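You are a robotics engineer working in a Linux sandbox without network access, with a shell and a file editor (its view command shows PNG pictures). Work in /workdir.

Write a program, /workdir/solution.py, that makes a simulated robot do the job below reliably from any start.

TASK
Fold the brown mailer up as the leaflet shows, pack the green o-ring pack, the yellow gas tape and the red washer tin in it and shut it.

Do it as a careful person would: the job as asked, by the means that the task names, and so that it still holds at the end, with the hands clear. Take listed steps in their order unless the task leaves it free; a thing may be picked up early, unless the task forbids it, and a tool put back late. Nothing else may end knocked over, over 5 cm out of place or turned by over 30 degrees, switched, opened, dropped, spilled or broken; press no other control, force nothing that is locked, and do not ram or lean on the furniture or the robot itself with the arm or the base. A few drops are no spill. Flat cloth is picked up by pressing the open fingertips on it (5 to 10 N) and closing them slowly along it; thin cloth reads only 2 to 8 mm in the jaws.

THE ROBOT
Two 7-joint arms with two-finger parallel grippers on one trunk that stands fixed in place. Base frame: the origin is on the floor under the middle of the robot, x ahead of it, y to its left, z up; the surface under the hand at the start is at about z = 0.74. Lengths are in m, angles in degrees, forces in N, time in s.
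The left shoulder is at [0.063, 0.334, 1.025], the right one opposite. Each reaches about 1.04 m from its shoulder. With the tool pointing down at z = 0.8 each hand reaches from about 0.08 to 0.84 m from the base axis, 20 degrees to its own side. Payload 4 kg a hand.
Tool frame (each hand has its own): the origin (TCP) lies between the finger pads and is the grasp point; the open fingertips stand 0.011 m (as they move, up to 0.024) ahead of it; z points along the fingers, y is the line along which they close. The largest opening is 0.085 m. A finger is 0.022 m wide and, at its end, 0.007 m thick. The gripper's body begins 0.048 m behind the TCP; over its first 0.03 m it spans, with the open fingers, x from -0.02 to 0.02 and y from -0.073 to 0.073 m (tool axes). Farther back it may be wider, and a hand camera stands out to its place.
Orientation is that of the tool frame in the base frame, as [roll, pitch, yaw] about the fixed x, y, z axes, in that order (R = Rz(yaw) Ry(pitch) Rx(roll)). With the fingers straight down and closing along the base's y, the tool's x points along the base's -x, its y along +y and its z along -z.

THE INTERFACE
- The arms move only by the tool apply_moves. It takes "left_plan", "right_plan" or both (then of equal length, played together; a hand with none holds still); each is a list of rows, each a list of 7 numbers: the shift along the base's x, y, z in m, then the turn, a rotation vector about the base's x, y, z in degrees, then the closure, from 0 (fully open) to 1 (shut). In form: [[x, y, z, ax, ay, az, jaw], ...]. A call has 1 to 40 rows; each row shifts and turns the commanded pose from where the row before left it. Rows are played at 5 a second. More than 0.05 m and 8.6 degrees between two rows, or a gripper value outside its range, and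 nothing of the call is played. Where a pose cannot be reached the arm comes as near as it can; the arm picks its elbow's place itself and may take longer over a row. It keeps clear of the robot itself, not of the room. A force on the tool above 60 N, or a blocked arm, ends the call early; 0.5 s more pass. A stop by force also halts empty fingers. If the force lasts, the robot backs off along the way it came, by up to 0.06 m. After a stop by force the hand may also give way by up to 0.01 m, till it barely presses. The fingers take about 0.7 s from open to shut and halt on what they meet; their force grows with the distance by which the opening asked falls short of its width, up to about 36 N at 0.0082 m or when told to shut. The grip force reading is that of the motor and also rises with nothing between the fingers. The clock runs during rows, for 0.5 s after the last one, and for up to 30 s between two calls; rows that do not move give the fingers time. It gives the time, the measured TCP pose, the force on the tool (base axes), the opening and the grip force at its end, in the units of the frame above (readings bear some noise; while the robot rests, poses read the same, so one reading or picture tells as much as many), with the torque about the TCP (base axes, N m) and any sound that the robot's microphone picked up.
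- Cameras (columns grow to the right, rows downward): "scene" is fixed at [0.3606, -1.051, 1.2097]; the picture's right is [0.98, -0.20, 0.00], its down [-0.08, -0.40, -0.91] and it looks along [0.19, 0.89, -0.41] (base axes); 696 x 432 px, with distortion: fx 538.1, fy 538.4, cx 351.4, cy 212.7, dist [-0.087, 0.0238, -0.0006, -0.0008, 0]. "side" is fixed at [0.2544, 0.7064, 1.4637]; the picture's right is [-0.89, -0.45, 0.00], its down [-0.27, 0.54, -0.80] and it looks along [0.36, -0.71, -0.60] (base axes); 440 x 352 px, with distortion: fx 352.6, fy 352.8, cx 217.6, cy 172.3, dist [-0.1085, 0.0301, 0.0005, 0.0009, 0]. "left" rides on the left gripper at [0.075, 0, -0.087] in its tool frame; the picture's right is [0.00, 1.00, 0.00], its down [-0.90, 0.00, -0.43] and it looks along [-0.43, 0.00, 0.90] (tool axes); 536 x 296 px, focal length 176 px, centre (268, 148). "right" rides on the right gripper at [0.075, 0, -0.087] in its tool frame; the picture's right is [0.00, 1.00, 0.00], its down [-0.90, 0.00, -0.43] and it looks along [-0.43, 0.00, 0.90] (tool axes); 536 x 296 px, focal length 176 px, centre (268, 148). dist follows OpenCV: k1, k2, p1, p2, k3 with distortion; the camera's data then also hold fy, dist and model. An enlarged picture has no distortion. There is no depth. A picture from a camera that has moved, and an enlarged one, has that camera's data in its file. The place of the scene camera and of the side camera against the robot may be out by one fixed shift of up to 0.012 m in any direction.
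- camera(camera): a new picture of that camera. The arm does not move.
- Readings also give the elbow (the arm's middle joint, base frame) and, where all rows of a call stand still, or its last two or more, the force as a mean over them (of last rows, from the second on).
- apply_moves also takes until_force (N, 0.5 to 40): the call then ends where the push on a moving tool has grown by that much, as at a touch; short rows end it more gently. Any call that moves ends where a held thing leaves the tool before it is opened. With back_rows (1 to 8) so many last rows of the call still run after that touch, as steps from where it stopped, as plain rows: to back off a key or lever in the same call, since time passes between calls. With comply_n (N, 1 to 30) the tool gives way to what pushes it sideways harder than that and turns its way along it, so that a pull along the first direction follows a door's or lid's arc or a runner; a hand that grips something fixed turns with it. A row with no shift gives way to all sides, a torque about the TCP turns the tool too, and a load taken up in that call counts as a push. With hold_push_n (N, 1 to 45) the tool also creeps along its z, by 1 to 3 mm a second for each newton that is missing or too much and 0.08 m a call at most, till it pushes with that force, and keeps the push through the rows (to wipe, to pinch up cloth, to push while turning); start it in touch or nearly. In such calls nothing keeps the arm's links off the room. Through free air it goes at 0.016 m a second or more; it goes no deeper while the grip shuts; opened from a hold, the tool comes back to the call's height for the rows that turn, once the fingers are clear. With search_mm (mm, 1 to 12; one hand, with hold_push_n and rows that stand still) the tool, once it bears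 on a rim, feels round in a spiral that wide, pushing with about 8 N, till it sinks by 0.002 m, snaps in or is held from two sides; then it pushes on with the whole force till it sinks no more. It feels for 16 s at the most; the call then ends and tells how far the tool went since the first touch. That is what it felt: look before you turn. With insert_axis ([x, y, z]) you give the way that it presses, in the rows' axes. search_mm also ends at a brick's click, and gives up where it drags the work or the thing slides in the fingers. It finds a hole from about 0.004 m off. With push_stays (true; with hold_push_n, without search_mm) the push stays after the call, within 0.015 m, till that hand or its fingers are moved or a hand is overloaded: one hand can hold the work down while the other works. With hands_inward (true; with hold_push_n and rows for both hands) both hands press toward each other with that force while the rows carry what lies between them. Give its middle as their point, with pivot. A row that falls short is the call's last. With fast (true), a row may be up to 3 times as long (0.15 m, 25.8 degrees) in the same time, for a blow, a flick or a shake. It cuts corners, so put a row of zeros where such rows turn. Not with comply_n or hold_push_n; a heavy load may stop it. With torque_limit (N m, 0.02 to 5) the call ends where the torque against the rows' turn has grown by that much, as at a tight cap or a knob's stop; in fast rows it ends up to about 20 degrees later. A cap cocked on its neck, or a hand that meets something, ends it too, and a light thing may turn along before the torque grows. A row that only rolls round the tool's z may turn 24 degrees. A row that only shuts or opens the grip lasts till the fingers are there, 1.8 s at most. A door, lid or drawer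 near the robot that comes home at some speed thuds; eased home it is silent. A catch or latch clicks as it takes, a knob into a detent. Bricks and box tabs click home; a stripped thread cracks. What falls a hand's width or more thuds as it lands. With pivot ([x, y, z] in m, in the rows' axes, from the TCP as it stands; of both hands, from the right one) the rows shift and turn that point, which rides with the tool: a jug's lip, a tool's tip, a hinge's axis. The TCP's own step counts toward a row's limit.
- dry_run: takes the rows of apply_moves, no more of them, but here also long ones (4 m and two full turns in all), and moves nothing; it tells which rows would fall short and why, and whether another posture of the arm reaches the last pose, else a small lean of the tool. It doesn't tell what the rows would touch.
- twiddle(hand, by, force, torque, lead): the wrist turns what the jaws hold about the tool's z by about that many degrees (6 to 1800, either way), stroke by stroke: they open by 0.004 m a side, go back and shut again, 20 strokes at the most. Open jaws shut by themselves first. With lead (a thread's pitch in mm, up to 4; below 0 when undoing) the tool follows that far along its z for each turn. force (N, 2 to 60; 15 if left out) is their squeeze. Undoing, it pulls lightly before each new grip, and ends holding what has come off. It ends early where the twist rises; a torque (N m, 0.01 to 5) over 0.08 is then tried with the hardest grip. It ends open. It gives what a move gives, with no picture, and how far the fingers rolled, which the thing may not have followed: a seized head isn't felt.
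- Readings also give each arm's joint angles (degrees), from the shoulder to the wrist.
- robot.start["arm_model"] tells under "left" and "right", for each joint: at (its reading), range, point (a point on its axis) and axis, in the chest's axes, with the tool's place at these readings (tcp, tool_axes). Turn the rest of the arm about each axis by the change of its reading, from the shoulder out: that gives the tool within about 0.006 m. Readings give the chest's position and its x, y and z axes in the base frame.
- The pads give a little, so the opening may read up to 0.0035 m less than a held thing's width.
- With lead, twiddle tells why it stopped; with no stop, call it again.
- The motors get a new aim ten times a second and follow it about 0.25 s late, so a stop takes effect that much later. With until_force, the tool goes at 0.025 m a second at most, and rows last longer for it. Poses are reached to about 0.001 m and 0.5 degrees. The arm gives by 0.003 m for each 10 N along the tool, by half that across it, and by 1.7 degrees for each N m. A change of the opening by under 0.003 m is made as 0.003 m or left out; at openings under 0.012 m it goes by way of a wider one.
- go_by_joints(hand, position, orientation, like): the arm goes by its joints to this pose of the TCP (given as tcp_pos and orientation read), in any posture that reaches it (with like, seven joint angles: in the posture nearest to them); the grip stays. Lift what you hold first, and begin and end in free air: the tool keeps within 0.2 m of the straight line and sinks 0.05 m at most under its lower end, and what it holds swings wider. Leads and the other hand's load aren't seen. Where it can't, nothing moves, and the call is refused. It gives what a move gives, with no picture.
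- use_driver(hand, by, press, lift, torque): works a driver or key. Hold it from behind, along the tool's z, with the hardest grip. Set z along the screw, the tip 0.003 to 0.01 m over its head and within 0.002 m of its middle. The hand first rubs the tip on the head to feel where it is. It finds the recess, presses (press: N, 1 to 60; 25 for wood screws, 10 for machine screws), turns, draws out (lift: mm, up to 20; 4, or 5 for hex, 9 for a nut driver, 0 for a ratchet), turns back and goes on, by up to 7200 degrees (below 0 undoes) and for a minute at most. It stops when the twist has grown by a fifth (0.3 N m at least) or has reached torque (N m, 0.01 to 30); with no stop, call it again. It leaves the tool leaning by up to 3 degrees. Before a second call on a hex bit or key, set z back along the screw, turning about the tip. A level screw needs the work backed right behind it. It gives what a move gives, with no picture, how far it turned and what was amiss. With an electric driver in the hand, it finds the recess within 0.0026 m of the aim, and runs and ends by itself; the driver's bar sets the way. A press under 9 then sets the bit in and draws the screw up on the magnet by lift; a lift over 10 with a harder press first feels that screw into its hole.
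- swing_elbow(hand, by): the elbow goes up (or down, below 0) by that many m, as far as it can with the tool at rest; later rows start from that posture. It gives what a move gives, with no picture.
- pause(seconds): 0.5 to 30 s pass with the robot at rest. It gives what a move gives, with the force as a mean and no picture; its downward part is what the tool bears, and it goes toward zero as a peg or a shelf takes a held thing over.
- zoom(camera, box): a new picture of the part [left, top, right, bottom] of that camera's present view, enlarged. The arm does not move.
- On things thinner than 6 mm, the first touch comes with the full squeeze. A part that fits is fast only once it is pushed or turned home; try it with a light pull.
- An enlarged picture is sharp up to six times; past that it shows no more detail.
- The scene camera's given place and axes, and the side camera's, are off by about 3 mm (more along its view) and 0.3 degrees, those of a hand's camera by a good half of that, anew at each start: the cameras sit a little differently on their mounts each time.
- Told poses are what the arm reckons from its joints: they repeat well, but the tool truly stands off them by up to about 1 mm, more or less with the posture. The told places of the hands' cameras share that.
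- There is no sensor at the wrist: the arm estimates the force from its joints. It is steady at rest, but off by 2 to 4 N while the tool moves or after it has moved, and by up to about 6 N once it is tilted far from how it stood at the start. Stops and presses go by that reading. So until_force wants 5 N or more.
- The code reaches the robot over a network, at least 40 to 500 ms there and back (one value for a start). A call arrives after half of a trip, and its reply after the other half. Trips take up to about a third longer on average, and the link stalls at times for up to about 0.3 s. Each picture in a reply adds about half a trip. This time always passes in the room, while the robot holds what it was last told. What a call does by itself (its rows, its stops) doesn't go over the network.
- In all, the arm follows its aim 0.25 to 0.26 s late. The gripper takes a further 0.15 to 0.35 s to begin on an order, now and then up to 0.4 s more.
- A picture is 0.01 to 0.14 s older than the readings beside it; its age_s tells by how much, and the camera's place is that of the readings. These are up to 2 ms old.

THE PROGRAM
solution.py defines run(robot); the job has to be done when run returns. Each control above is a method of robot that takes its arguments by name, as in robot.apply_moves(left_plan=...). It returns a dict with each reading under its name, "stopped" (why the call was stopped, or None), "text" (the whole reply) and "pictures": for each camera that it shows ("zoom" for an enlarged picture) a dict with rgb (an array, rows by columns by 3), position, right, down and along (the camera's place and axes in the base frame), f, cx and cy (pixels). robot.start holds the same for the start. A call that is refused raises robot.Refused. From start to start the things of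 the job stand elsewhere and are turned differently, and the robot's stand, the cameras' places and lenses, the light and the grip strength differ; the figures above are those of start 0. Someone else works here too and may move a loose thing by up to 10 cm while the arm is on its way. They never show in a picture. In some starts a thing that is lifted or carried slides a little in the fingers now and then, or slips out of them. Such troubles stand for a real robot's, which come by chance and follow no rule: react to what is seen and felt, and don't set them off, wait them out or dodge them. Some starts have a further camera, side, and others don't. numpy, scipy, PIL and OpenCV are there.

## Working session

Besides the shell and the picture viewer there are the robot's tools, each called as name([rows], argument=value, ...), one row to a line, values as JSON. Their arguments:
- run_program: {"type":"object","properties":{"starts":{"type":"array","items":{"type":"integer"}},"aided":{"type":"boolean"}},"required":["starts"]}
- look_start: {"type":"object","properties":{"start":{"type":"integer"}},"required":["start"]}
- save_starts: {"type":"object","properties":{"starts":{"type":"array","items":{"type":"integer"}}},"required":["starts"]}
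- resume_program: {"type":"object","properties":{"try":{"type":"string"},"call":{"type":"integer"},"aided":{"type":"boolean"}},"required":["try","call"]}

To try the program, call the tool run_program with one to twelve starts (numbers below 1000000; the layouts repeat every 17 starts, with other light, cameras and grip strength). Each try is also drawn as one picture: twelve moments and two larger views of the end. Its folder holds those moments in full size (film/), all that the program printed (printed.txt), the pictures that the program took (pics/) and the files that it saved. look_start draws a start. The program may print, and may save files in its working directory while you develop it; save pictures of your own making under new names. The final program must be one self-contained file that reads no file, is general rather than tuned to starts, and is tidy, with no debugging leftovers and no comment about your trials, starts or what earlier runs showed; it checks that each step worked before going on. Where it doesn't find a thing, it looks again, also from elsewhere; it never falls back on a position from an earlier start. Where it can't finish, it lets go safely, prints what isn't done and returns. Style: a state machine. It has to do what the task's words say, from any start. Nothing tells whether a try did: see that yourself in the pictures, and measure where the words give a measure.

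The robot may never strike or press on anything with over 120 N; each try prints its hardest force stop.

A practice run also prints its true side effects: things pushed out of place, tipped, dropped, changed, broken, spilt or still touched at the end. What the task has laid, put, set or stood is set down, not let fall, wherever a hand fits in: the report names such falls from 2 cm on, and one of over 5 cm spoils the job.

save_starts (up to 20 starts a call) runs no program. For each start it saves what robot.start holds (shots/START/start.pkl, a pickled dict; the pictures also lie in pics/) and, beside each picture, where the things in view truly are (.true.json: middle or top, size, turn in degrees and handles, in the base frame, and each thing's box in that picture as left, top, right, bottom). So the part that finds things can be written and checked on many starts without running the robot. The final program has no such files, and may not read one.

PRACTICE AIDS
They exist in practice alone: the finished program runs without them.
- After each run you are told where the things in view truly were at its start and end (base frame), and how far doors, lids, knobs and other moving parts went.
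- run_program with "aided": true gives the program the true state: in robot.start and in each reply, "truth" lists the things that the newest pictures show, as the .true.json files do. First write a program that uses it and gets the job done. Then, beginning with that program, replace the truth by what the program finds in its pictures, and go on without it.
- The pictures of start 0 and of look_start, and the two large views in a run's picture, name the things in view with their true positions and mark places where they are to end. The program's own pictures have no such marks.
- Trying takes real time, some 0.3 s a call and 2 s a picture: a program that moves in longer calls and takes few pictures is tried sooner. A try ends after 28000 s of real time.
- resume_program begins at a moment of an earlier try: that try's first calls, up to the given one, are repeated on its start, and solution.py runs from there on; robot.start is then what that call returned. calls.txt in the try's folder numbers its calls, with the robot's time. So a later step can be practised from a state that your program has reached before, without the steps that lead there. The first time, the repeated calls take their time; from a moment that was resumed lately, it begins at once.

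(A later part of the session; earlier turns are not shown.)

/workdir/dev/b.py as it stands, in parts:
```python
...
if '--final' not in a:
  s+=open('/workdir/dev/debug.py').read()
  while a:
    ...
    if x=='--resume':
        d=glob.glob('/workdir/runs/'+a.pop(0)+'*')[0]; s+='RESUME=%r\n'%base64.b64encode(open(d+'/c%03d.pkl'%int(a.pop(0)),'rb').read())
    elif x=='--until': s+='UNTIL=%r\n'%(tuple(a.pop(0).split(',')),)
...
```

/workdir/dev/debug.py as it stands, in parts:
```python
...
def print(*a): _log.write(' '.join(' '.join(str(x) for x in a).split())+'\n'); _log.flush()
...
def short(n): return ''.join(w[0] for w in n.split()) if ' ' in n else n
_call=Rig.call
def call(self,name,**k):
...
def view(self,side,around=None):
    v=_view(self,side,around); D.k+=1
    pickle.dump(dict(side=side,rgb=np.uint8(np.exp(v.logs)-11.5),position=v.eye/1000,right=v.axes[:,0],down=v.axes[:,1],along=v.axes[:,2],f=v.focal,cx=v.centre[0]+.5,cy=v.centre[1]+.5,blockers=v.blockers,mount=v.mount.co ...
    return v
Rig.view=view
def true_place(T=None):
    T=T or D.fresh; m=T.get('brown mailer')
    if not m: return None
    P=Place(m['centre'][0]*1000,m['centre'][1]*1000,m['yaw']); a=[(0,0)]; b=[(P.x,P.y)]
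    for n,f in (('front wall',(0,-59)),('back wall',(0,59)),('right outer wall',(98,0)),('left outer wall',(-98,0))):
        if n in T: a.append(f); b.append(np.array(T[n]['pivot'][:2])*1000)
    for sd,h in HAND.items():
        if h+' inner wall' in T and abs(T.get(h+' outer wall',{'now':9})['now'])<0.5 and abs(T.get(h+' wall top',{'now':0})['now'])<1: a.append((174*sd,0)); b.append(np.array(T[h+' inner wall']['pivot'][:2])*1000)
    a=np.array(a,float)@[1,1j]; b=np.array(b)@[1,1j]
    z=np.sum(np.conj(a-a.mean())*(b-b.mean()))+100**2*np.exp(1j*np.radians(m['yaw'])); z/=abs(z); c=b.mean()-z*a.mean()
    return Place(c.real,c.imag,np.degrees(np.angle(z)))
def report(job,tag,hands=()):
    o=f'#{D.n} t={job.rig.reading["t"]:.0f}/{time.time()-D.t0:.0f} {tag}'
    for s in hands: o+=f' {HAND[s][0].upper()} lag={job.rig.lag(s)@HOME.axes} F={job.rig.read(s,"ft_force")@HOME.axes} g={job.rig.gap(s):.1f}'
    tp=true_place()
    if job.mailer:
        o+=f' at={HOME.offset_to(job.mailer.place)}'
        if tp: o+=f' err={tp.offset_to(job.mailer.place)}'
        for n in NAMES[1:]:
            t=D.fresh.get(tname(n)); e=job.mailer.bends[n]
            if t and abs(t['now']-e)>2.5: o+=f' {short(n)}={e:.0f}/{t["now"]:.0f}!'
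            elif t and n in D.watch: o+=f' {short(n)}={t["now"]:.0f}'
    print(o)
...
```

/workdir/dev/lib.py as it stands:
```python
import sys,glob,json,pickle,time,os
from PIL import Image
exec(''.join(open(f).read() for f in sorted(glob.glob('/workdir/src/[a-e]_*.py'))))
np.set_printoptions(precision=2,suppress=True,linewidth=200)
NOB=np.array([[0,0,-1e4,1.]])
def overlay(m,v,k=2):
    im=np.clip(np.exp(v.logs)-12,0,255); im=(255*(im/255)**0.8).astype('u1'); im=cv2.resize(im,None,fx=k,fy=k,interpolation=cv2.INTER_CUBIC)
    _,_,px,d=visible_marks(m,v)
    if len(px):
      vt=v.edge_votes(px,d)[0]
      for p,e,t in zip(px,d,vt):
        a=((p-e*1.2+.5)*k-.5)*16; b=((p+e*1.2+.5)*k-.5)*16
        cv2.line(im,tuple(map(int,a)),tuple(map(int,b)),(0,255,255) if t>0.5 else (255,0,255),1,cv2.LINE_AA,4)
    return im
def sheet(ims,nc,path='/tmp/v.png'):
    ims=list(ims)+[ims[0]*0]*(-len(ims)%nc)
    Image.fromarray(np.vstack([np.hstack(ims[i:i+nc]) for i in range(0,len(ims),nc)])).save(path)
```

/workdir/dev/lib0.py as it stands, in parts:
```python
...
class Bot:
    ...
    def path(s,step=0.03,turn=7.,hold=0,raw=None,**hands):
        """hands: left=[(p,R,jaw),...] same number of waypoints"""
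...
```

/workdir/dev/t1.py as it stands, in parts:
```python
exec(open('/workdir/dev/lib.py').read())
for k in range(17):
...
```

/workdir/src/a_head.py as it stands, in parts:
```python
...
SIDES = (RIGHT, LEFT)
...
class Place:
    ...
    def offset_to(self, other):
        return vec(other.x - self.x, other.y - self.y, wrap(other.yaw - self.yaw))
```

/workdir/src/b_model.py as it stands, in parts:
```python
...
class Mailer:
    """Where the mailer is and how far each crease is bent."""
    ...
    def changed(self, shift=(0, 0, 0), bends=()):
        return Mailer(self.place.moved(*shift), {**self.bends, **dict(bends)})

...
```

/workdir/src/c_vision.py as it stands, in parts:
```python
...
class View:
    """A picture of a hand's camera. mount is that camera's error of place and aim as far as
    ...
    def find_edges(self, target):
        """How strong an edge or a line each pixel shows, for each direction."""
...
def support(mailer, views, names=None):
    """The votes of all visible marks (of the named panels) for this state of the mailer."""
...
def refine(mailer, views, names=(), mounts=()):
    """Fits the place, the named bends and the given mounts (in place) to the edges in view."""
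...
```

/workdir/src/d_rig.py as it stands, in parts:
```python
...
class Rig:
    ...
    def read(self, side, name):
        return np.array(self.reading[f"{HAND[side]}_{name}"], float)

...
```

run_program(starts=[11,14], aided=true)

```text
start 11: the program ran to its end; ended at 294 s after 132 calls; force stops 0; side effects: none; picture: runs/043_start11/film.png
truly, at the start (base frame, m): brown mailer middle [0.565, 0.026, 0.741], turned 114.0 degrees; green o-ring pack middle [0.668, -0.266, 0.748], turned -145.0 degrees; brown mailer inside top [0.561, 0.024, 0.743], turned 114.0 degrees; yellow gas tape middle [0.431, -0.293, 0.748], turned 57.0 degrees; red washer tin middle [0.573, 0.335, 0.748], turned 84.0 degrees; brown mailer left lid wing middle [0.442, -0.153, 0.741], turned to 0.0 degrees (shut 90.0, open 0.0); brown mailer left back ear middle [0.53, -0.122, 0.741], turned to 0.0 degrees (shut 90.0, open 0.0); brown mailer left inner wall middle [0.65, -0.164, 0.741], turned to 0.0 degrees (shut 90.0, open 0.0); brown mailer left wall top middle [0.635, -0.13, 0.741], turned to 0.0 degrees (shut 90.0, open 0.0); brown mailer right back ear middle [0.431, 0.099, 0.741], turned to 0.0 degrees (shut 90.0, open 0.0); brown mailer left outer wall middle [0.619, -0.095, 0.741], turned to -0.0 degrees (shut 90.0, open 0.0); brown mailer right outer wall middle [0.511, 0.147, 0.741], turned to -0.0 degrees (shut 90.0, open 0.0); brown mailer right wall top middle [0.495, 0.182, 0.741], turned to 0.0 degrees (shut 90.0, open 0.0); brown mailer right inner wall middle [0.48, 0.216, 0.741], turned to 0.0 degrees (shut 90.0, open 0.0); brown mailer right lid wing middle [0.349, 0.053, 0.741], turned to 0.0 degrees (shut 90.0, open 0.0);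 brown mailer back wall middle [0.479, -0.012, 0.741], turned to -0.0 degrees (shut 90.0, open 0.0)
truly, at the end (base frame, m): brown mailer middle [0.533, 0.0, 0.742], turned -92.0 degrees; green o-ring pack middle [0.752, -0.268, 0.748], turned -178.0 degrees; brown mailer inside top [0.537, 0.0, 0.743], turned -92.0 degrees; yellow gas tape middle [0.437, -0.309, 0.748], turned 41.0 degrees; red washer tin middle [0.573, 0.335, 0.748], turned 84.0 degrees; brown mailer right inner wall middle [0.527, -0.208, 0.742], turned to 0.0 degrees (shut 90.0, open 0.0); brown mailer left inner wall middle [0.539, 0.208, 0.742], turned to -0.0 degrees (shut 90.0, open 0.0); brown mailer right wall top middle [0.528, -0.171, 0.742], turned to 0.0 degrees (shut 90.0, open 0.0); brown mailer left wall top middle [0.538, 0.171, 0.742], turned to 0.1 degrees (shut 90.0, open 0.0); brown mailer left front ear middle [0.445, 0.124, 0.742], turned to 0.1 degrees (shut 90.0, open 0.0); brown mailer right front ear middle [0.437, -0.119, 0.742], turned to 0.1 degrees (shut 90.0, open 0.0); brown mailer right outer wall middle [0.529, -0.133, 0.741], turned to -0.0 degrees (shut 90.0, open 0.0); brown mailer left outer wall middle [0.537, 0.133, 0.741], turned to -0.0 degrees (shut 90.0, open 0.0); brown mailer right back ear middle [0.622, -0.124, 0.742], turned to 0.0 degrees (shut 90.0, open 0.0); brown mailer left back ear middle [0.629, 0.118, 0.742], turned to 0.0 degrees (shut 90.0, open 0.0); brown mailer front wall middle [0.44, 0.003, 0.742], turned to 0.0 degrees (shut 90.0, open 0.0)
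truly, parts that move: brown mailer left lid wing turns from 90 (shut) to 0 (open) degrees: 0 at the start, 0 to 0.1 on the way, 0.1 at the end; brown mailer left back ear turns from 90 (shut) to 0 (open) degrees: 0 at the start, 0 to 0 on the way, 0 at the end; brown mailer left inner wall turns from 90 (shut) to 0 (open) degrees: 0 at the start, 0 to 0 on the way, -0 at the end; brown mailer left wall top turns from 90 (shut) to 0 (open) degrees: 0 at the start, 0 to 0.1 on the way, 0.1 at the end; brown mailer right back ear turns from 90 (shut) to 0 (open) degrees: 0 at the start, 0 to 0.1 on the way, 0 at the end; brown mailer left outer wall turns from 90 (shut) to 0 (open) degrees: -0 at the start, -0 to -0 on the way, -0 at the end; brown mailer right outer wall turns from 90 (shut) to 0 (open) degrees: -0 at the start, -0 to -0 on the way, -0 at the end; brown mailer right wall top turns from 90 (shut) to 0 (open) degrees: 0 at the start, 0 to 0 on the way, 0 at the end

start 14: the program ran to its end; ended at 425 s after 183 calls; force stops 0; side effects: none; picture: runs/043_start14/film.png
truly, at the start (base frame, m): brown mailer middle [0.552, 0.018, 0.741], turned -2.0 degrees; green o-ring pack middle [0.638, -0.297, 0.748], turned -124.0 degrees; brown mailer inside top [0.552, 0.022, 0.743], turned -2.0 degrees; yellow gas tape middle [0.397, -0.201, 0.748], turned 72.0 degrees; red washer tin middle [0.526, 0.468, 0.748], turned -89.0 degrees; brown mailer front wall middle [0.55, -0.075, 0.741], turned to 0.0 degrees (shut 90.0, open 0.0); brown mailer left front ear middle [0.428, -0.071, 0.741], turned to -0.0 degrees (shut 90.0, open 0.0); brown mailer left lid wing middle [0.444, 0.206, 0.741], turned to 0.0 degrees (shut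 90.0, open 0.0); brown mailer tuck flap middle [0.559, 0.292, 0.741], turned to -0.0 degrees (shut 90.0, open 0.0); brown mailer lid middle [0.557, 0.203, 0.741], turned to -0.0 degrees (shut 90.0, open 0.0); brown mailer left back ear middle [0.433, 0.113, 0.741], turned to 0.0 degrees (shut 90.0, open 0.0); brown mailer back wall middle [0.554, 0.112, 0.741], turned to -0.0 degrees (shut 90.0, open 0.0); brown mailer right front ear middle [0.671, -0.077, 0.741], turned to -0.0 degrees (shut 90.0, open 0.0); brown mailer right lid wing middle [0.67, 0.201, 0.741], turned to 0.0 degrees (shut 90.0, open 0.0); brown mailer left outer wall middle [0.419, 0.021, 0.741], turned to -0.0 degrees (shut 90.0, open 0.0); brown mailer left wall top middle [0.381, 0.022, 0.741], turned to 0.0 degrees (shut 90.0, open 0.0)
truly, at the end (base frame, m): brown mailer middle [0.534, 0.001, 0.742], turned -88.0 degrees; green o-ring pack middle [0.638, -0.297, 0.748], turned -124.0 degrees; brown mailer inside top [0.538, 0.001, 0.743], turned -88.0 degrees; yellow gas tape middle [0.397, -0.201, 0.748], turned 72.0 degrees; red washer tin middle [0.526, 0.468, 0.748], turned -89.0 degrees; brown mailer left inner wall middle [0.528, 0.209, 0.742], turned to -0.0 degrees (shut 90.0, open 0.0); brown mailer right inner wall middle [0.54, -0.207, 0.742], turned to 0.0 degrees (shut 90.0, open 0.0); brown mailer left wall top middle [0.529, 0.171, 0.742], turned to 0.1 degrees (shut 90.0, open 0.0); brown mailer right wall top middle [0.539, -0.17, 0.742], turned to 0.2 degrees (shut 90.0, open 0.0); brown mailer right front ear middle [0.445, -0.123, 0.742], turned to 0.1 degrees (shut 90.0, open 0.0); brown mailer left front ear middle [0.438, 0.119, 0.742], turned to 0.0 degrees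 (shut 90.0, open 0.0); brown mailer left outer wall middle [0.53, 0.134, 0.742], turned to -0.0 degrees (shut 90.0, open 0.0); brown mailer right outer wall middle [0.538, -0.132, 0.741], turned to -0.0 degrees (shut 90.0, open 0.0); brown mailer left back ear middle [0.623, 0.125, 0.742], turned to 0.0 degrees (shut 90.0, open 0.0); brown mailer right back ear middle [0.63, -0.118, 0.742], turned to 0.0 degrees (shut 90.0, open 0.0); brown mailer front wall middle [0.441, -0.002, 0.742], turned to 0.0 degrees (shut 90.0, open 0.0)
truly, parts that move: brown mailer front wall turns from 90 (shut) to 0 (open) degrees: 0 at the start, 0 to 0 on the way, 0 at the end; brown mailer left front ear turns from 90 (shut) to 0 (open) degrees: -0 at the start, -0 to -0 on the way, 0 at the end; brown mailer left lid wing turns from 90 (shut) to 0 (open) degrees: 0 at the start, 0 to 0.1 on the way, 0.1 at the end; brown mailer tuck flap turns from 90 (shut) to 0 (open) degrees: -0 at the start, -0 to -0 on the way, 0 at the end; brown mailer lid turns from 90 (shut) to 0 (open) degrees: -0 at the start, -0 to -0 on the way, 0 at the end; brown mailer left back ear turns from 90 (shut) to 0 (open) degrees: 0 at the start, 0 to 0.1 on the way, 0 at the end; brown mailer back wall turns from 90 (shut) to 0 (open) degrees: -0 at the start, -0 to -0 on the way, -0 at the end; brown mailer right front ear turns from 90 (shut) to 0 (open) degrees: -0 at the start, -0 to 0.1 on the way, 0.1 at the end
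```

```bash
cd /workdir; for d in $(ls -d runs/* | tail -2); do echo $d; cut -c1-250 $d/log.txt; done
```

```text
runs/043_start11
#5 t=3/5 survey -> make_room at=[ 34.8 23.1 -156.2] err=[-0.2 -3.1 -0.2]
gre@665,-267 e=[-2.8 -0.7] yel@434,-293 e=[2.6 0.4] red@574,334 e=[ 1. -0.8]
[(530, 0, 114), (530, 0, 166), (530, 0, 218), (530, 0, 270), (530, 0, -90)]
#9 t=15/23 drag at=[ 0. 0. -156.2] err=[-6.9 -6.1 0.1]
#13 t=24/37 drag at=[ 0. 0. -104.1] err=[ -8. -13.6 22.4]
#17 t=32/52 drag at=[ 0. 0. -52.1] err=[ -3. -15.9 52.7]
#21 t=40/66 drag at=[0. 0. 0.] err=[ 9.2 -15. 87.1]
#21 t=40/66 make_room -> survey at=[0. 0. 0.] err=[ 9.2 -15. 87.1]
#24 t=44/71 survey -> make_room at=[ -9.7 14.9 -87.2] err=[-0.7 -0.2 -0.1]
gre@666,-267 e=[-2.5 -1. ] yel@440,-310 e=[ 3.4 -1.5] red@574,334 e=[ 1.1 -0.6]
[(530, 0, -177), (530, 0, -134), (530, 0, -90), (530, 0, -90)]
#28 t=56/88 drag at=[ 0. 0. -87.2] err=[-0. -5.1 0.8]
#32 t=65/102 drag at=[ 0. 0. -43.6] err=[ 6.7 -6.9 28.2]
#36 t=73/116 drag at=[ 0. 0. -0.] err=[ 9.6 -5. 52.1]
#36 t=73/116 make_room -> survey at=[ 0. 0. -0.] err=[ 9.6 -5. 52.1]
#39 t=76/122 survey -> make_room at=[-12.8 3.5 -51.9] err=[-3. -1.7 0.1]
gre@741,-265 e=[-2.3 -1.3] yel@440,-310 e=[ 3.1 -1. ] red@574,334 e=[ 1.3 -0.7]
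[(530, 0, -142), (530, 0, -90), (530, 0, -90)]
#43 t=89/137 drag at=[ 0. 0. -51.9] err=[-1.4 -2.2 0.9]
#47 t=98/150 drag at=[0. 0. 0.] err=[ 2.9 -1.8 27.1]
#47 t=98/150 make_room -> survey at=[0. 0. 0.] err=[ 2.9 -1.8 27.1]
#50 t=101/156 survey -> make_room at=[ -4.6 0.4 -27.2] err=[-1.4 -1.4 -0.2]
gre@748,-267 e=[-4.3 0.5] yel@440,-310 e=[ 3.4 -1.4] red@574,335 e=[0.9 0. ]
[(530, 0, -90)]
#54 t=114/170 drag at=[0. 0. 0.] err=[-2.3 -1. 8.8]
#54 t=114/170 make_room -> survey at=[0. 0. 0.] err=[-2.3 -1. 8.8]
#57 t=117/176 survey -> make_room at=[ 1.4 -0. -8.8] err=[-0.8 -1. -0. ]
gre@749,-268 e=[-2.8 -0.3] yel@440,-310 e=[ 3.2 -1. ] red@575,335 e=[ 1.7 -0.3]
[(530, 0, -90)]
#61 t=130/189 drag at=[0. 0. 0.] err=[-1.6 -0.7 4.4]
#61 t=130/189 make_room -> survey at=[0. 0. 0.] err=[-1.6 -0.7 4.4]
#64 t=133/194 survey -> make_room at=[ 0.5 0.3 -4.6] err=[-1.1 -0.5 -0.2]
gre@748,-268 e=[-4. -0.2] yel@440,-310 e=[ 3.1 -0.8] red@574,334 e=[ 1.3 -1.1]
[(530, 0, -90)]
#68 t=146/207 drag at=[0. 0. 0.] err=[-2. -1. 3.]
#68 t=146/207 make_room -> survey at=[0. 0. 0.] err=[-2. -1. 3.]
#71 t=149/213 survey -> make_room at=[ 0.6 -0.4 -3. ] err=[-1.4 -1.4 -0.1]
gre@748,-268 e=[-3.7 -0.2] yel@440,-310 e=[ 2.9 -0.9] red@574,334 e=[ 1.2 -0.6]
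[(530, 0, -90)]
#75 t=161/225 drag at=[0. 0. 0.] err=[-2. -1.5 2.7]
#75 t=161/225 make_room -> survey at=[0. 0. 0.] err=[-2. -1.5 2.7]
#78 t=164/231 survey -> make_room at=[ 1.1 3.8 -3. ] err=[-0.9 2.2 -0.3]
gre@748,-268 e=[-3.6 0.1] yel@440,-310 e=[ 3.4 -1.5] red@576,337 e=[2.8 1.7]
[(530, 0, -90)]
#82 t=177/244 drag at=[0. 0. 0.] err=[-2.7 0.2 1.9]
#82 t=177/244 make_room -> survey at=[0. 0. 0.] err=[-2.7 0.2 1.9]
#85 t=180/250 survey -> make_room at=[ 1.6 2. -2.2] err=[-1. 2.2 -0.4]
gre@748,-268 e=[-3.8 -0.2] yel@440,-310 e=[ 3.2 -1.1] red@574,335 e=[ 1.2 -0.2]
[(530, 0, -90)]
#89 t=193/263 drag at=[0. 0. 0.] err=[-3. -0. 1.7]
#89 t=193/263 make_room -> survey at=[0. 0. 0.] err=[-3. -0. 1.7]
#92 t=196/269 survey -> make_room at=[ 1.7 1.8 -1.9] err=[-1.3 1.8 -0.2]
gre@748,-268 e=[-3.7 0.2] yel@440,-310 e=[ 3.3 -1. ] red@575,335 e=[ 2.1 -0.1]
[(530, 0, -90)]
#92 t=196/269 make_room -> calibrate at=[ 1.7 1.8 -1.9] err=[-1.3 1.8 -0.2]
#100 t=209/280 park at=[ 1.7 1.8 -1.9] err=[-1.3 1.7 -0.2]
#105 t=227/293 cal at=[ 1.7 1.8 -1.9] err=[-1.3 1.8 -0.2]
#110 t=245/306 cal at=[ 1.7 1.8 -1.9] err=[-1.3 1.7 -0.2]
#115 t=255/316 cal at=[ 1.7 1.8 -1.9] err=[-1.3 1.8 -0.2]
#120 t=266/325 cal at=[ 1.7 1.8 -1.9] err=[-1.3 1.8 -0.2]
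#125 t=278/335 cal at=[ 1.7 1.8 -1.9] err=[-1.3 1.7 -0.2]
#131 t=291/347 cal at=[ 1.7 1.8 -1.9] err=[-1.3 1.8 -0.2]
#132 t=294/349 calibrate -> END at=[ 1.7 1.8 -1.9] err=[-1.3 1.7 -0.2]
runs/043_start14
#5 t=3/5 survey -> make_room at=[23.1 16.6 88.9] err=[ 1.1 -1.4 0.9]
gre@637,-297 e=[-0.7 0.1] yel@401,-200 e=[3.6 0.5] red@527,470 e=[0.5 2.3]
[(530, 0, -1), (530, 0, -46), (530, 0, -90), (530, 0, -90)]
#9 t=16/23 drag at=[ 0. 0. 88.9] err=[-5. -4.9 0.8]
#13 t=24/38 drag at=[ 0. 0. 44.4] err=[-11.7 -2.9 -24.9]
#17 t=33/54 drag at=[0. 0. 0.] err=[ -9. 1.6 -48.9]
#17 t=33/54 make_room -> survey at=[0. 0. 0.] err=[ -9. 1.6 -48.9]
#20 t=36/60 survey -> make_room at=[ 8.2 -2.2 48.9] err=[-0.7 -0.6 0.1]
gre@637,-297 e=[-0.9 0.4] yel@401,-200 e=[4.4 0.8] red@526,470 e=[0.3 2.4]
[(530, 0, -41), (530, 0, -90), (530, 0, -90)]
#24 t=50/75 drag at=[ 0. 0. 48.9] err=[-5.7 0.1 -0.4]
#28 t=58/91 drag at=[0. 0. 0.] err=[ 0.7 3.6 -18.1]
#28 t=58/91 make_room -> survey at=[0. 0. 0.] err=[ 0.7 3.6 -18.1]
#31 t=62/97 survey -> make_room at=[-0.9 -2.9 18.3] err=[0. 0.7 0.3]
gre@635,-295 e=[-2.9 1.7] yel@401,-200 e=[3.8 1.2] red@526,470 e=[0.2 2.4]
[(530, 0, -90)]
#35 t=75/112 drag at=[0. 0. 0.] err=[ 0.1 2. -6.6]
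#35 t=75/112 make_room -> survey at=[0. 0. 0.] err=[ 0.1 2. -6.6]
#38 t=78/118 survey -> make_room at=[-0.1 -1.6 6.5] err=[-0.1 0.4 -0.1]
gre@635,-296 e=[-2.9 0.9] yel@401,-200 e=[3.7 1. ] red@527,470 e=[0.5 2.3]
[(530, 0, -90)]
#42 t=91/132 drag at=[0. 0. 0.] err=[-1. 0.9 -4.2]
#42 t=91/132 make_room -> survey at=[0. 0. 0.] err=[-1. 0.9 -4.2]
#45 t=94/138 survey -> make_room at=[ 0.8 -1. 4.3] err=[-0.2 -0. 0.1]
gre@637,-297 e=[-0.9 -0.4] yel@401,-201 e=[3.5 0.5] red@526,470 e=[0.5 2.2]
[(530, 0, -90)]
#49 t=108/151 drag at=[0. 0. 0.] err=[-0.6 1.1 -3.4]
#49 t=108/151 make_room -> survey at=[0. 0. 0.] err=[-0.6 1.1 -3.4]
#52 t=111/157 survey -> make_room at=[ 0.5 -1.1 3.3] err=[-0.1 -0.1 -0.1]
gre@635,-296 e=[-2.8 0.9] yel@401,-200 e=[3.7 0.8] red@526,471 e=[0.4 2.8]
[(530, 0, -90)]
#56 t=124/170 drag at=[0. 0. 0.] err=[-1.8 1.2 -3.5]
#56 t=124/170 make_room -> survey at=[0. 0. 0.] err=[-1.8 1.2 -3.5]
#59 t=127/176 survey -> make_room at=[ 1.4 -1.5 3.5] err=[-0.4 -0.3 -0.1]
gre@635,-296 e=[-2.5 1.4] yel@401,-200 e=[3.8 0.9] red@526,470 e=[0.4 2.4]
[(530, 0, -90)]
#63 t=141/190 drag at=[0. 0. 0.] err=[-3. 1. -3.]
#63 t=141/190 make_room -> survey at=[0. 0. 0.] err=[-3. 1. -3.]
#66 t=144/195 survey -> make_room at=[ 2.8 -1.2 2.9] err=[-0.2 -0.2 -0. ]
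gre@637,-297 e=[-1. -0.1] yel@401,-200 e=[3.9 0.9] red@526,470 e=[0.5 2.2]
[(530, 0, -90)]
#70 t=157/209 drag at=[0. 0. 0.] err=[-2.7 0.5 -2.8]
#70 t=157/209 make_room -> survey at=[0. 0. 0.] err=[-2.7 0.5 -2.8]
#73 t=160/214 survey -> make_room at=[ 2.9 -0.2 2.9] err=[0.3 0.4 0.1]
gre@637,-297 e=[-0.6 0. ] yel@401,-200 e=[4.4 1.2] red@526,470 e=[0.4 2.2]
[(530, 0, -90)]
#77 t=174/228 drag at=[0. 0. 0.] err=[-2.7 0.9 -2.5]
#77 t=174/228 make_room -> survey at=[0. 0. 0.] err=[-2.7 0.9 -2.5]
#80 t=177/233 survey -> make_room at=[ 2.5 -0.4 2.5] err=[-0.1 0.6 -0.1]
gre@636,-296 e=[-2.4 0.8] yel@401,-200 e=[3.6 1.2] red@526,470 e=[0.4 2.1]
[(530, 0, -90)]
#84 t=190/246 drag at=[0. 0. 0.] err=[-2.8 0.9 -2.4]
#84 t=190/246 make_room -> survey at=[0. 0. 0.] err=[-2.8 0.9 -2.4]
#87 t=193/252 survey -> make_room at=[ 2.5 -1.1 2.5] err=[-0.3 -0.1 0.1]
gre@635,-295 e=[-2.5 1.8] yel@401,-200 e=[3.7 1.1] red@526,470 e=[0.4 2.3]
[(530, 0, -90)]
#91 t=207/266 drag at=[0. 0. 0.] err=[-3.2 0.4 -2.7]
#91 t=207/266 make_room -> survey at=[0. 0. 0.] err=[-3.2 0.4 -2.7]
#94 t=210/272 survey -> make_room at=[3.3 0. 2.8] err=[0.1 0.4 0.2]
gre@637,-297 e=[-0.6 0.3] yel@401,-200 e=[4.1 0.9] red@526,470 e=[0.4 2.3]
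[(530, 0, -90)]
#98 t=223/286 drag at=[0. 0. 0.] err=[-3. 0.9 -2.3]
#98 t=223/286 make_room -> survey at=[0. 0. 0.] err=[-3. 0.9 -2.3]
#101 t=226/291 survey -> make_room at=[ 2.9 -1.1 2.4] err=[-0.1 -0.1 0.1]
gre@636,-296 e=[-2.4 1.1] yel@401,-200 e=[3.6 0.9] red@526,470 e=[0.5 2.1]
[(530, 0, -90)]
#105 t=240/305 drag at=[0. 0. 0.] err=[-4. 0.1 -2.6]
#105 t=240/305 make_room -> survey at=[0. 0. 0.] err=[-4. 0.1 -2.6]
#108 t=243/311 survey -> make_room at=[ 4.3 -0.1 2.7] err=[ 0.3 -0.1 0.1]
gre@635,-296 e=[-2.6 1.5] yel@401,-200 e=[4. 0.6] red@526,470 e=[0.4 2.2]
[(530, 0, -90)]
#112 t=256/326 drag at=[0. 0. 0.] err=[-3.8 0.1 -2.4]
#112 t=256/326 make_room -> survey at=[0. 0. 0.] err=[-3.8 0.1 -2.4]
#115 t=259/332 survey -> make_room at=[ 4. -0.6 2.2] err=[ 0.2 -0.6 -0.2]
gre@635,-296 e=[-2.6 0.6] yel@401,-200 e=[3.8 1. ] red@526,470 e=[0.4 2.4]
[(530, 0, -90)]
#119 t=272/348 drag at=[0. 0. 0.] err=[-4. -0.9 -2.3]
#119 t=272/348 make_room -> survey at=[0. 0. 0.] err=[-4. -0.9 -2.3]
#122 t=276/354 survey -> make_room at=[4.1 0.5 2.5] err=[ 0.1 -0.5 0.2]
gre@635,-295 e=[-2.8 1.5] yel@401,-200 e=[3.9 0.9] red@526,471 e=[0.5 2.6]
[(530, 0, -90)]
#126 t=289/373 drag at=[0. 0. 0.] err=[-4.2 -0.8 -2. ]
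#126 t=289/373 make_room -> survey at=[0. 0. 0.] err=[-4.2 -0.8 -2. ]
#129 t=292/379 survey -> make_room at=[ 4.3 -0.1 2. ] err=[ 0.1 -0.9 0. ]
gre@636,-296 e=[-2.4 0.8] yel@401,-200 e=[3.7 0.7] red@526,470 e=[0.4 2.1]
[(530, 0, -90)]
#133 t=306/398 drag at=[0. 0. 0.] err=[-5. -1.1 -2.3]
#133 t=306/398 make_room -> survey at=[0. 0. 0.] err=[-5. -1.1 -2.3]
#136 t=309/405 survey -> make_room at=[5.2 0.4 2.2] err=[ 0.2 -0.6 -0.1]
gre@638,-297 e=[-0.4 0.1] yel@401,-201 e=[3.6 0.3] red@526,470 e=[0.3 2.4]
[(530, 0, -90)]
#140 t=322/421 drag at=[0. 0. 0.] err=[-4. -0.8 -1.7]
#140 t=322/421 make_room -> survey at=[0. 0. 0.] err=[-4. -0.8 -1.7]
#143 t=325/427 survey -> make_room at=[4.3 0.5 1.7] err=[ 0.3 -0.3 -0. ]
gre@637,-297 e=[-0.7 0.1] yel@401,-200 e=[4. 1.1] red@526,471 e=[0.4 2.6]
[(530, 0, -90)]
#143 t=325/427 make_room -> calibrate at=[4.3 0.5 1.7] err=[ 0.3 -0.3 -0. ]
#151 t=338/440 park at=[4.3 0.5 1.7] err=[ 0.3 -0.3 -0. ]
#156 t=357/457 cal at=[4.3 0.5 1.7] err=[ 0.3 -0.3 -0. ]
#161 t=375/475 cal at=[4.3 0.5 1.7] err=[ 0.3 -0.3 -0. ]
#166 t=386/486 cal at=[4.3 0.5 1.7] err=[ 0.3 -0.2 -0. ]
#171 t=397/498 cal at=[4.3 0.5 1.7] err=[ 0.3 -0.2 -0. ]
#176 t=408/511 cal at=[4.3 0.5 1.7] err=[ 0.3 -0.3 -0. ]
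#182 t=422/528 cal at=[4.3 0.5 1.7] err=[ 0.3 -0.2 -0. ]
#183 t=425/531 calibrate -> END at=[4.3 0.5 1.7] err=[ 0.3 -0.3 -0. ]
```

```bash
cd /workdir; cat >> dev/lib.py <<'E'
_d=open('/workdir/dev/debug.py').read()
class D: fresh={}
exec(_d[_d.index('TN={'):_d.index('_call=Rig')]+_d[_d.index('def true_place'):_d.index('def report')])
def rundir(r): return glob.glob('/workdir/runs/'+r+'*')[0]
def load(r,n,mounts=None):
    p=pickle.load(open(f'{rundir(r)}/v{n:03d}.pkl','rb')); v=View(p['side'],p,p['mount'] if mounts is None else mounts[p['side']],p['blockers']); v.truth=p['truth']; v.things=p['things']; v.n=n; return v
def ids(r): return sorted(int(os.path.basename(f)[1:-4]) for f in glob.glob(rundir(r)+'/v*.pkl'))
E
cat > dev/t2.py <<'E'
exec(open('/workdir/dev/lib.py').read())
for r in('043_start11','043_start14'):
    mounts={s:np.zeros(6) for s in SIDES}; I=ids(r)[-10:]; V=[load(r,n,mounts) for n in I]
    tp=true_place({k:v for w in V for k,v in w.truth.items()}); m0=Mailer(tp)
    for v in V: v.find_edges(tp.origin)
    print(r,[(v.n,v.side,round(v.scale,2)) for v in V])
    for v in V: print('  single',v.n,tp.offset_to(refine(m0,[v]).place),'%.2f'%support(refine(m0,[v]),[v]).mean(),end=';')
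    print()
    for sub in([2,3],[2,3,4,5],[0,1,2,3,4,5],[2,3,6,7],[2,3,8,9],[2,3,4,5,6,7],range(10)):
        for s in SIDES: mounts[s][:]=0
        m=refine(refine(m0.changed((1,-1,.2)),[V[i] for i in sub]),[V[i] for i in sub],mounts=list(mounts.values()))
        print(list(sub),tp.offset_to(m.place),mounts[1],mounts[-1])
    sheet([overlay(m,V[i],1.5) for i in(2,3,4,7)],2)
E
python3 dev/t2.py
```

```text
043_start11 [(91, 1, np.float64(0.35)), (92, -1, np.float64(0.35)), (99, 1, np.float64(0.74)), (100, -1, np.float64(0.74)), (105, 1, np.float64(0.58)), (110, -1, np.float64(0.58)), (115, 1, np.float64(0.61)), (120, -1, np.float64(0.61)), (125, 1, np.float64(0.92)), (131, -1, np.float64(0.91))]
  single 91 [-0.87  2.03 -0.24] 0.58;  single 92 [-1.6   0.85 -0.12] 0.78;  single 99 [ 1.12  0.55 -0.16] 0.64;  single 100 [-1.06  0.25 -0.13] 0.74;  single 105 [ 0.5  -0.13  0.17] 0.60;  single 110 [-0.7  -0.05  0.08] 0.75;  single 115 [ 0.41 -1.77  0.32] 0.60;  single 120 [-0.36 -0.02 -0.05] 0.73;  single 125 [ 0.98 -0.74 -0.28] 0.60;  single 131 [-0.21  1.02 -0.01] 0.70;
[2, 3] [-0.1   0.93 -0.12] [ 0.07 -0.62 -0.32  0.01  0.03 -0.04] [-0.07  0.52  0.7  -0.02  0.05 -0.01]
[2, 3, 4, 5] [-0.45  0.3  -0.1 ] [-0.27 -0.61 -1.11 -0.   -0.03 -0.11] [-0.17  0.53 -0.18  0.    0.06 -0.01]
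[0, 1, 2, 3, 4, 5] [-0.72  0.79 -0.16] [-0.13 -0.7  -0.58 -0.07 -0.03 -0.1 ] [-0.12 -0.09 -0.08 -0.08  0.04  0.01]
[2, 3, 6, 7] [-0.03 -0.38  0.05] [-0.52 -0.23 -0.36 -0.02 -0.01 -0.14] [-0.45  0.45 -0.34  0.02  0.07 -0.12]
[2, 3, 8, 9] [-0.2   0.18 -0.08] [-0.57 -0.73 -0.59 -0.    0.01 -0.08] [-0.23  0.56  0.32  0.    0.03 -0.03]
[2, 3, 4, 5, 6, 7] [-0.07 -0.26  0.12] [-0.06 -0.41  0.   -0.03  0.01 -0.13] [-0.27  0.28 -0.22 -0.    0.09 -0.12]
[0, 1, 2, 3, 4, 5, 6, 7, 8, 9] [-0.35  0.07  0.02] [-0.48 -0.57 -0.15 -0.07  0.   -0.13] [-0.22 -0.23 -0.29 -0.08  0.07 -0.09]
043_start14 [(142, 1, np.float64(0.35)), (143, -1, np.float64(0.35)), (150, 1, np.float64(0.75)), (151, -1, np.float64(0.75)), (156, 1, np.float64(0.58)), (161, -1, np.float64(0.58)), (166, 1, np.float64(0.61)), (171, -1, np.float64(0.61)), (176, 1, np.float64(0.91)), (182, -1, np.float64(0.91))]
  single 142 [ 0.66  0.31 -0.12] 0.74;  single 143 [-0.69 -0.35 -0.02] 0.68;  single 150 [-0.67 -1.37  0.11] 0.70;  single 151 [-1.63 -0.09 -0.05] 0.67;  single 156 [ 1.16 -0.52 -0.12] 0.70;  single 161 [2.06 0.65 0.23] 0.67;  single 166 [ 1.01 -0.53  0.06] 0.70;  single 171 [ 1.65 -1.56  0.  ] 0.68;  single 176 [-0.49 -0.66  0.22] 0.64;  single 182 [0.03 0.91 0.2 ] 0.66;
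[2, 3] [-0.83 -0.72  0.05] [ 0.11 -0.18 -0.83 -0.01  0.05  0.02] [-0.11  0.22  0.69 -0.02 -0.01 -0.05]
[2, 3, 4, 5] [-0.7  -0.23  0.08] [ 0.64  0.19 -0.34 -0.03  0.1  -0.06] [ 0.72  0.39 -0.15 -0.02  0.04 -0.04]
[0, 1, 2, 3, 4, 5] [ 0.47 -0.91  0.04] [ 0.07  0.92 -0.85  0.06  0.03  0.07] [-0.43  1.1   1.4   0.02 -0.03 -0.09]
[2, 3, 6, 7] [ 0.23 -1.05  0.07] [ 0.31  0.5  -0.96 -0.07 -0.02 -0.02] [-0.56  0.69  0.79 -0.09  0.01 -0.06]
[2, 3, 8, 9] [-0.3  -0.62  0.09] [-0.34  0.63 -1.84  0.   -0.02 -0.01] [ 0.25  0.36  0.66 -0.05  0.   -0.07]
[2, 3, 4, 5, 6, 7] [ 0.38 -0.65  0.06] [ 0.39  0.68 -1.07 -0.04  0.02  0.02] [-0.95  0.93  1.29 -0.06  0.01 -0.06]
[0, 1, 2, 3, 4, 5, 6, 7, 8, 9] [ 0.65 -0.73  0.07] [ 0.    1.54 -1.47  0.08  0.03  0.02] [-0.52  1.06  1.2  -0.01 -0.01 -0.07]
```

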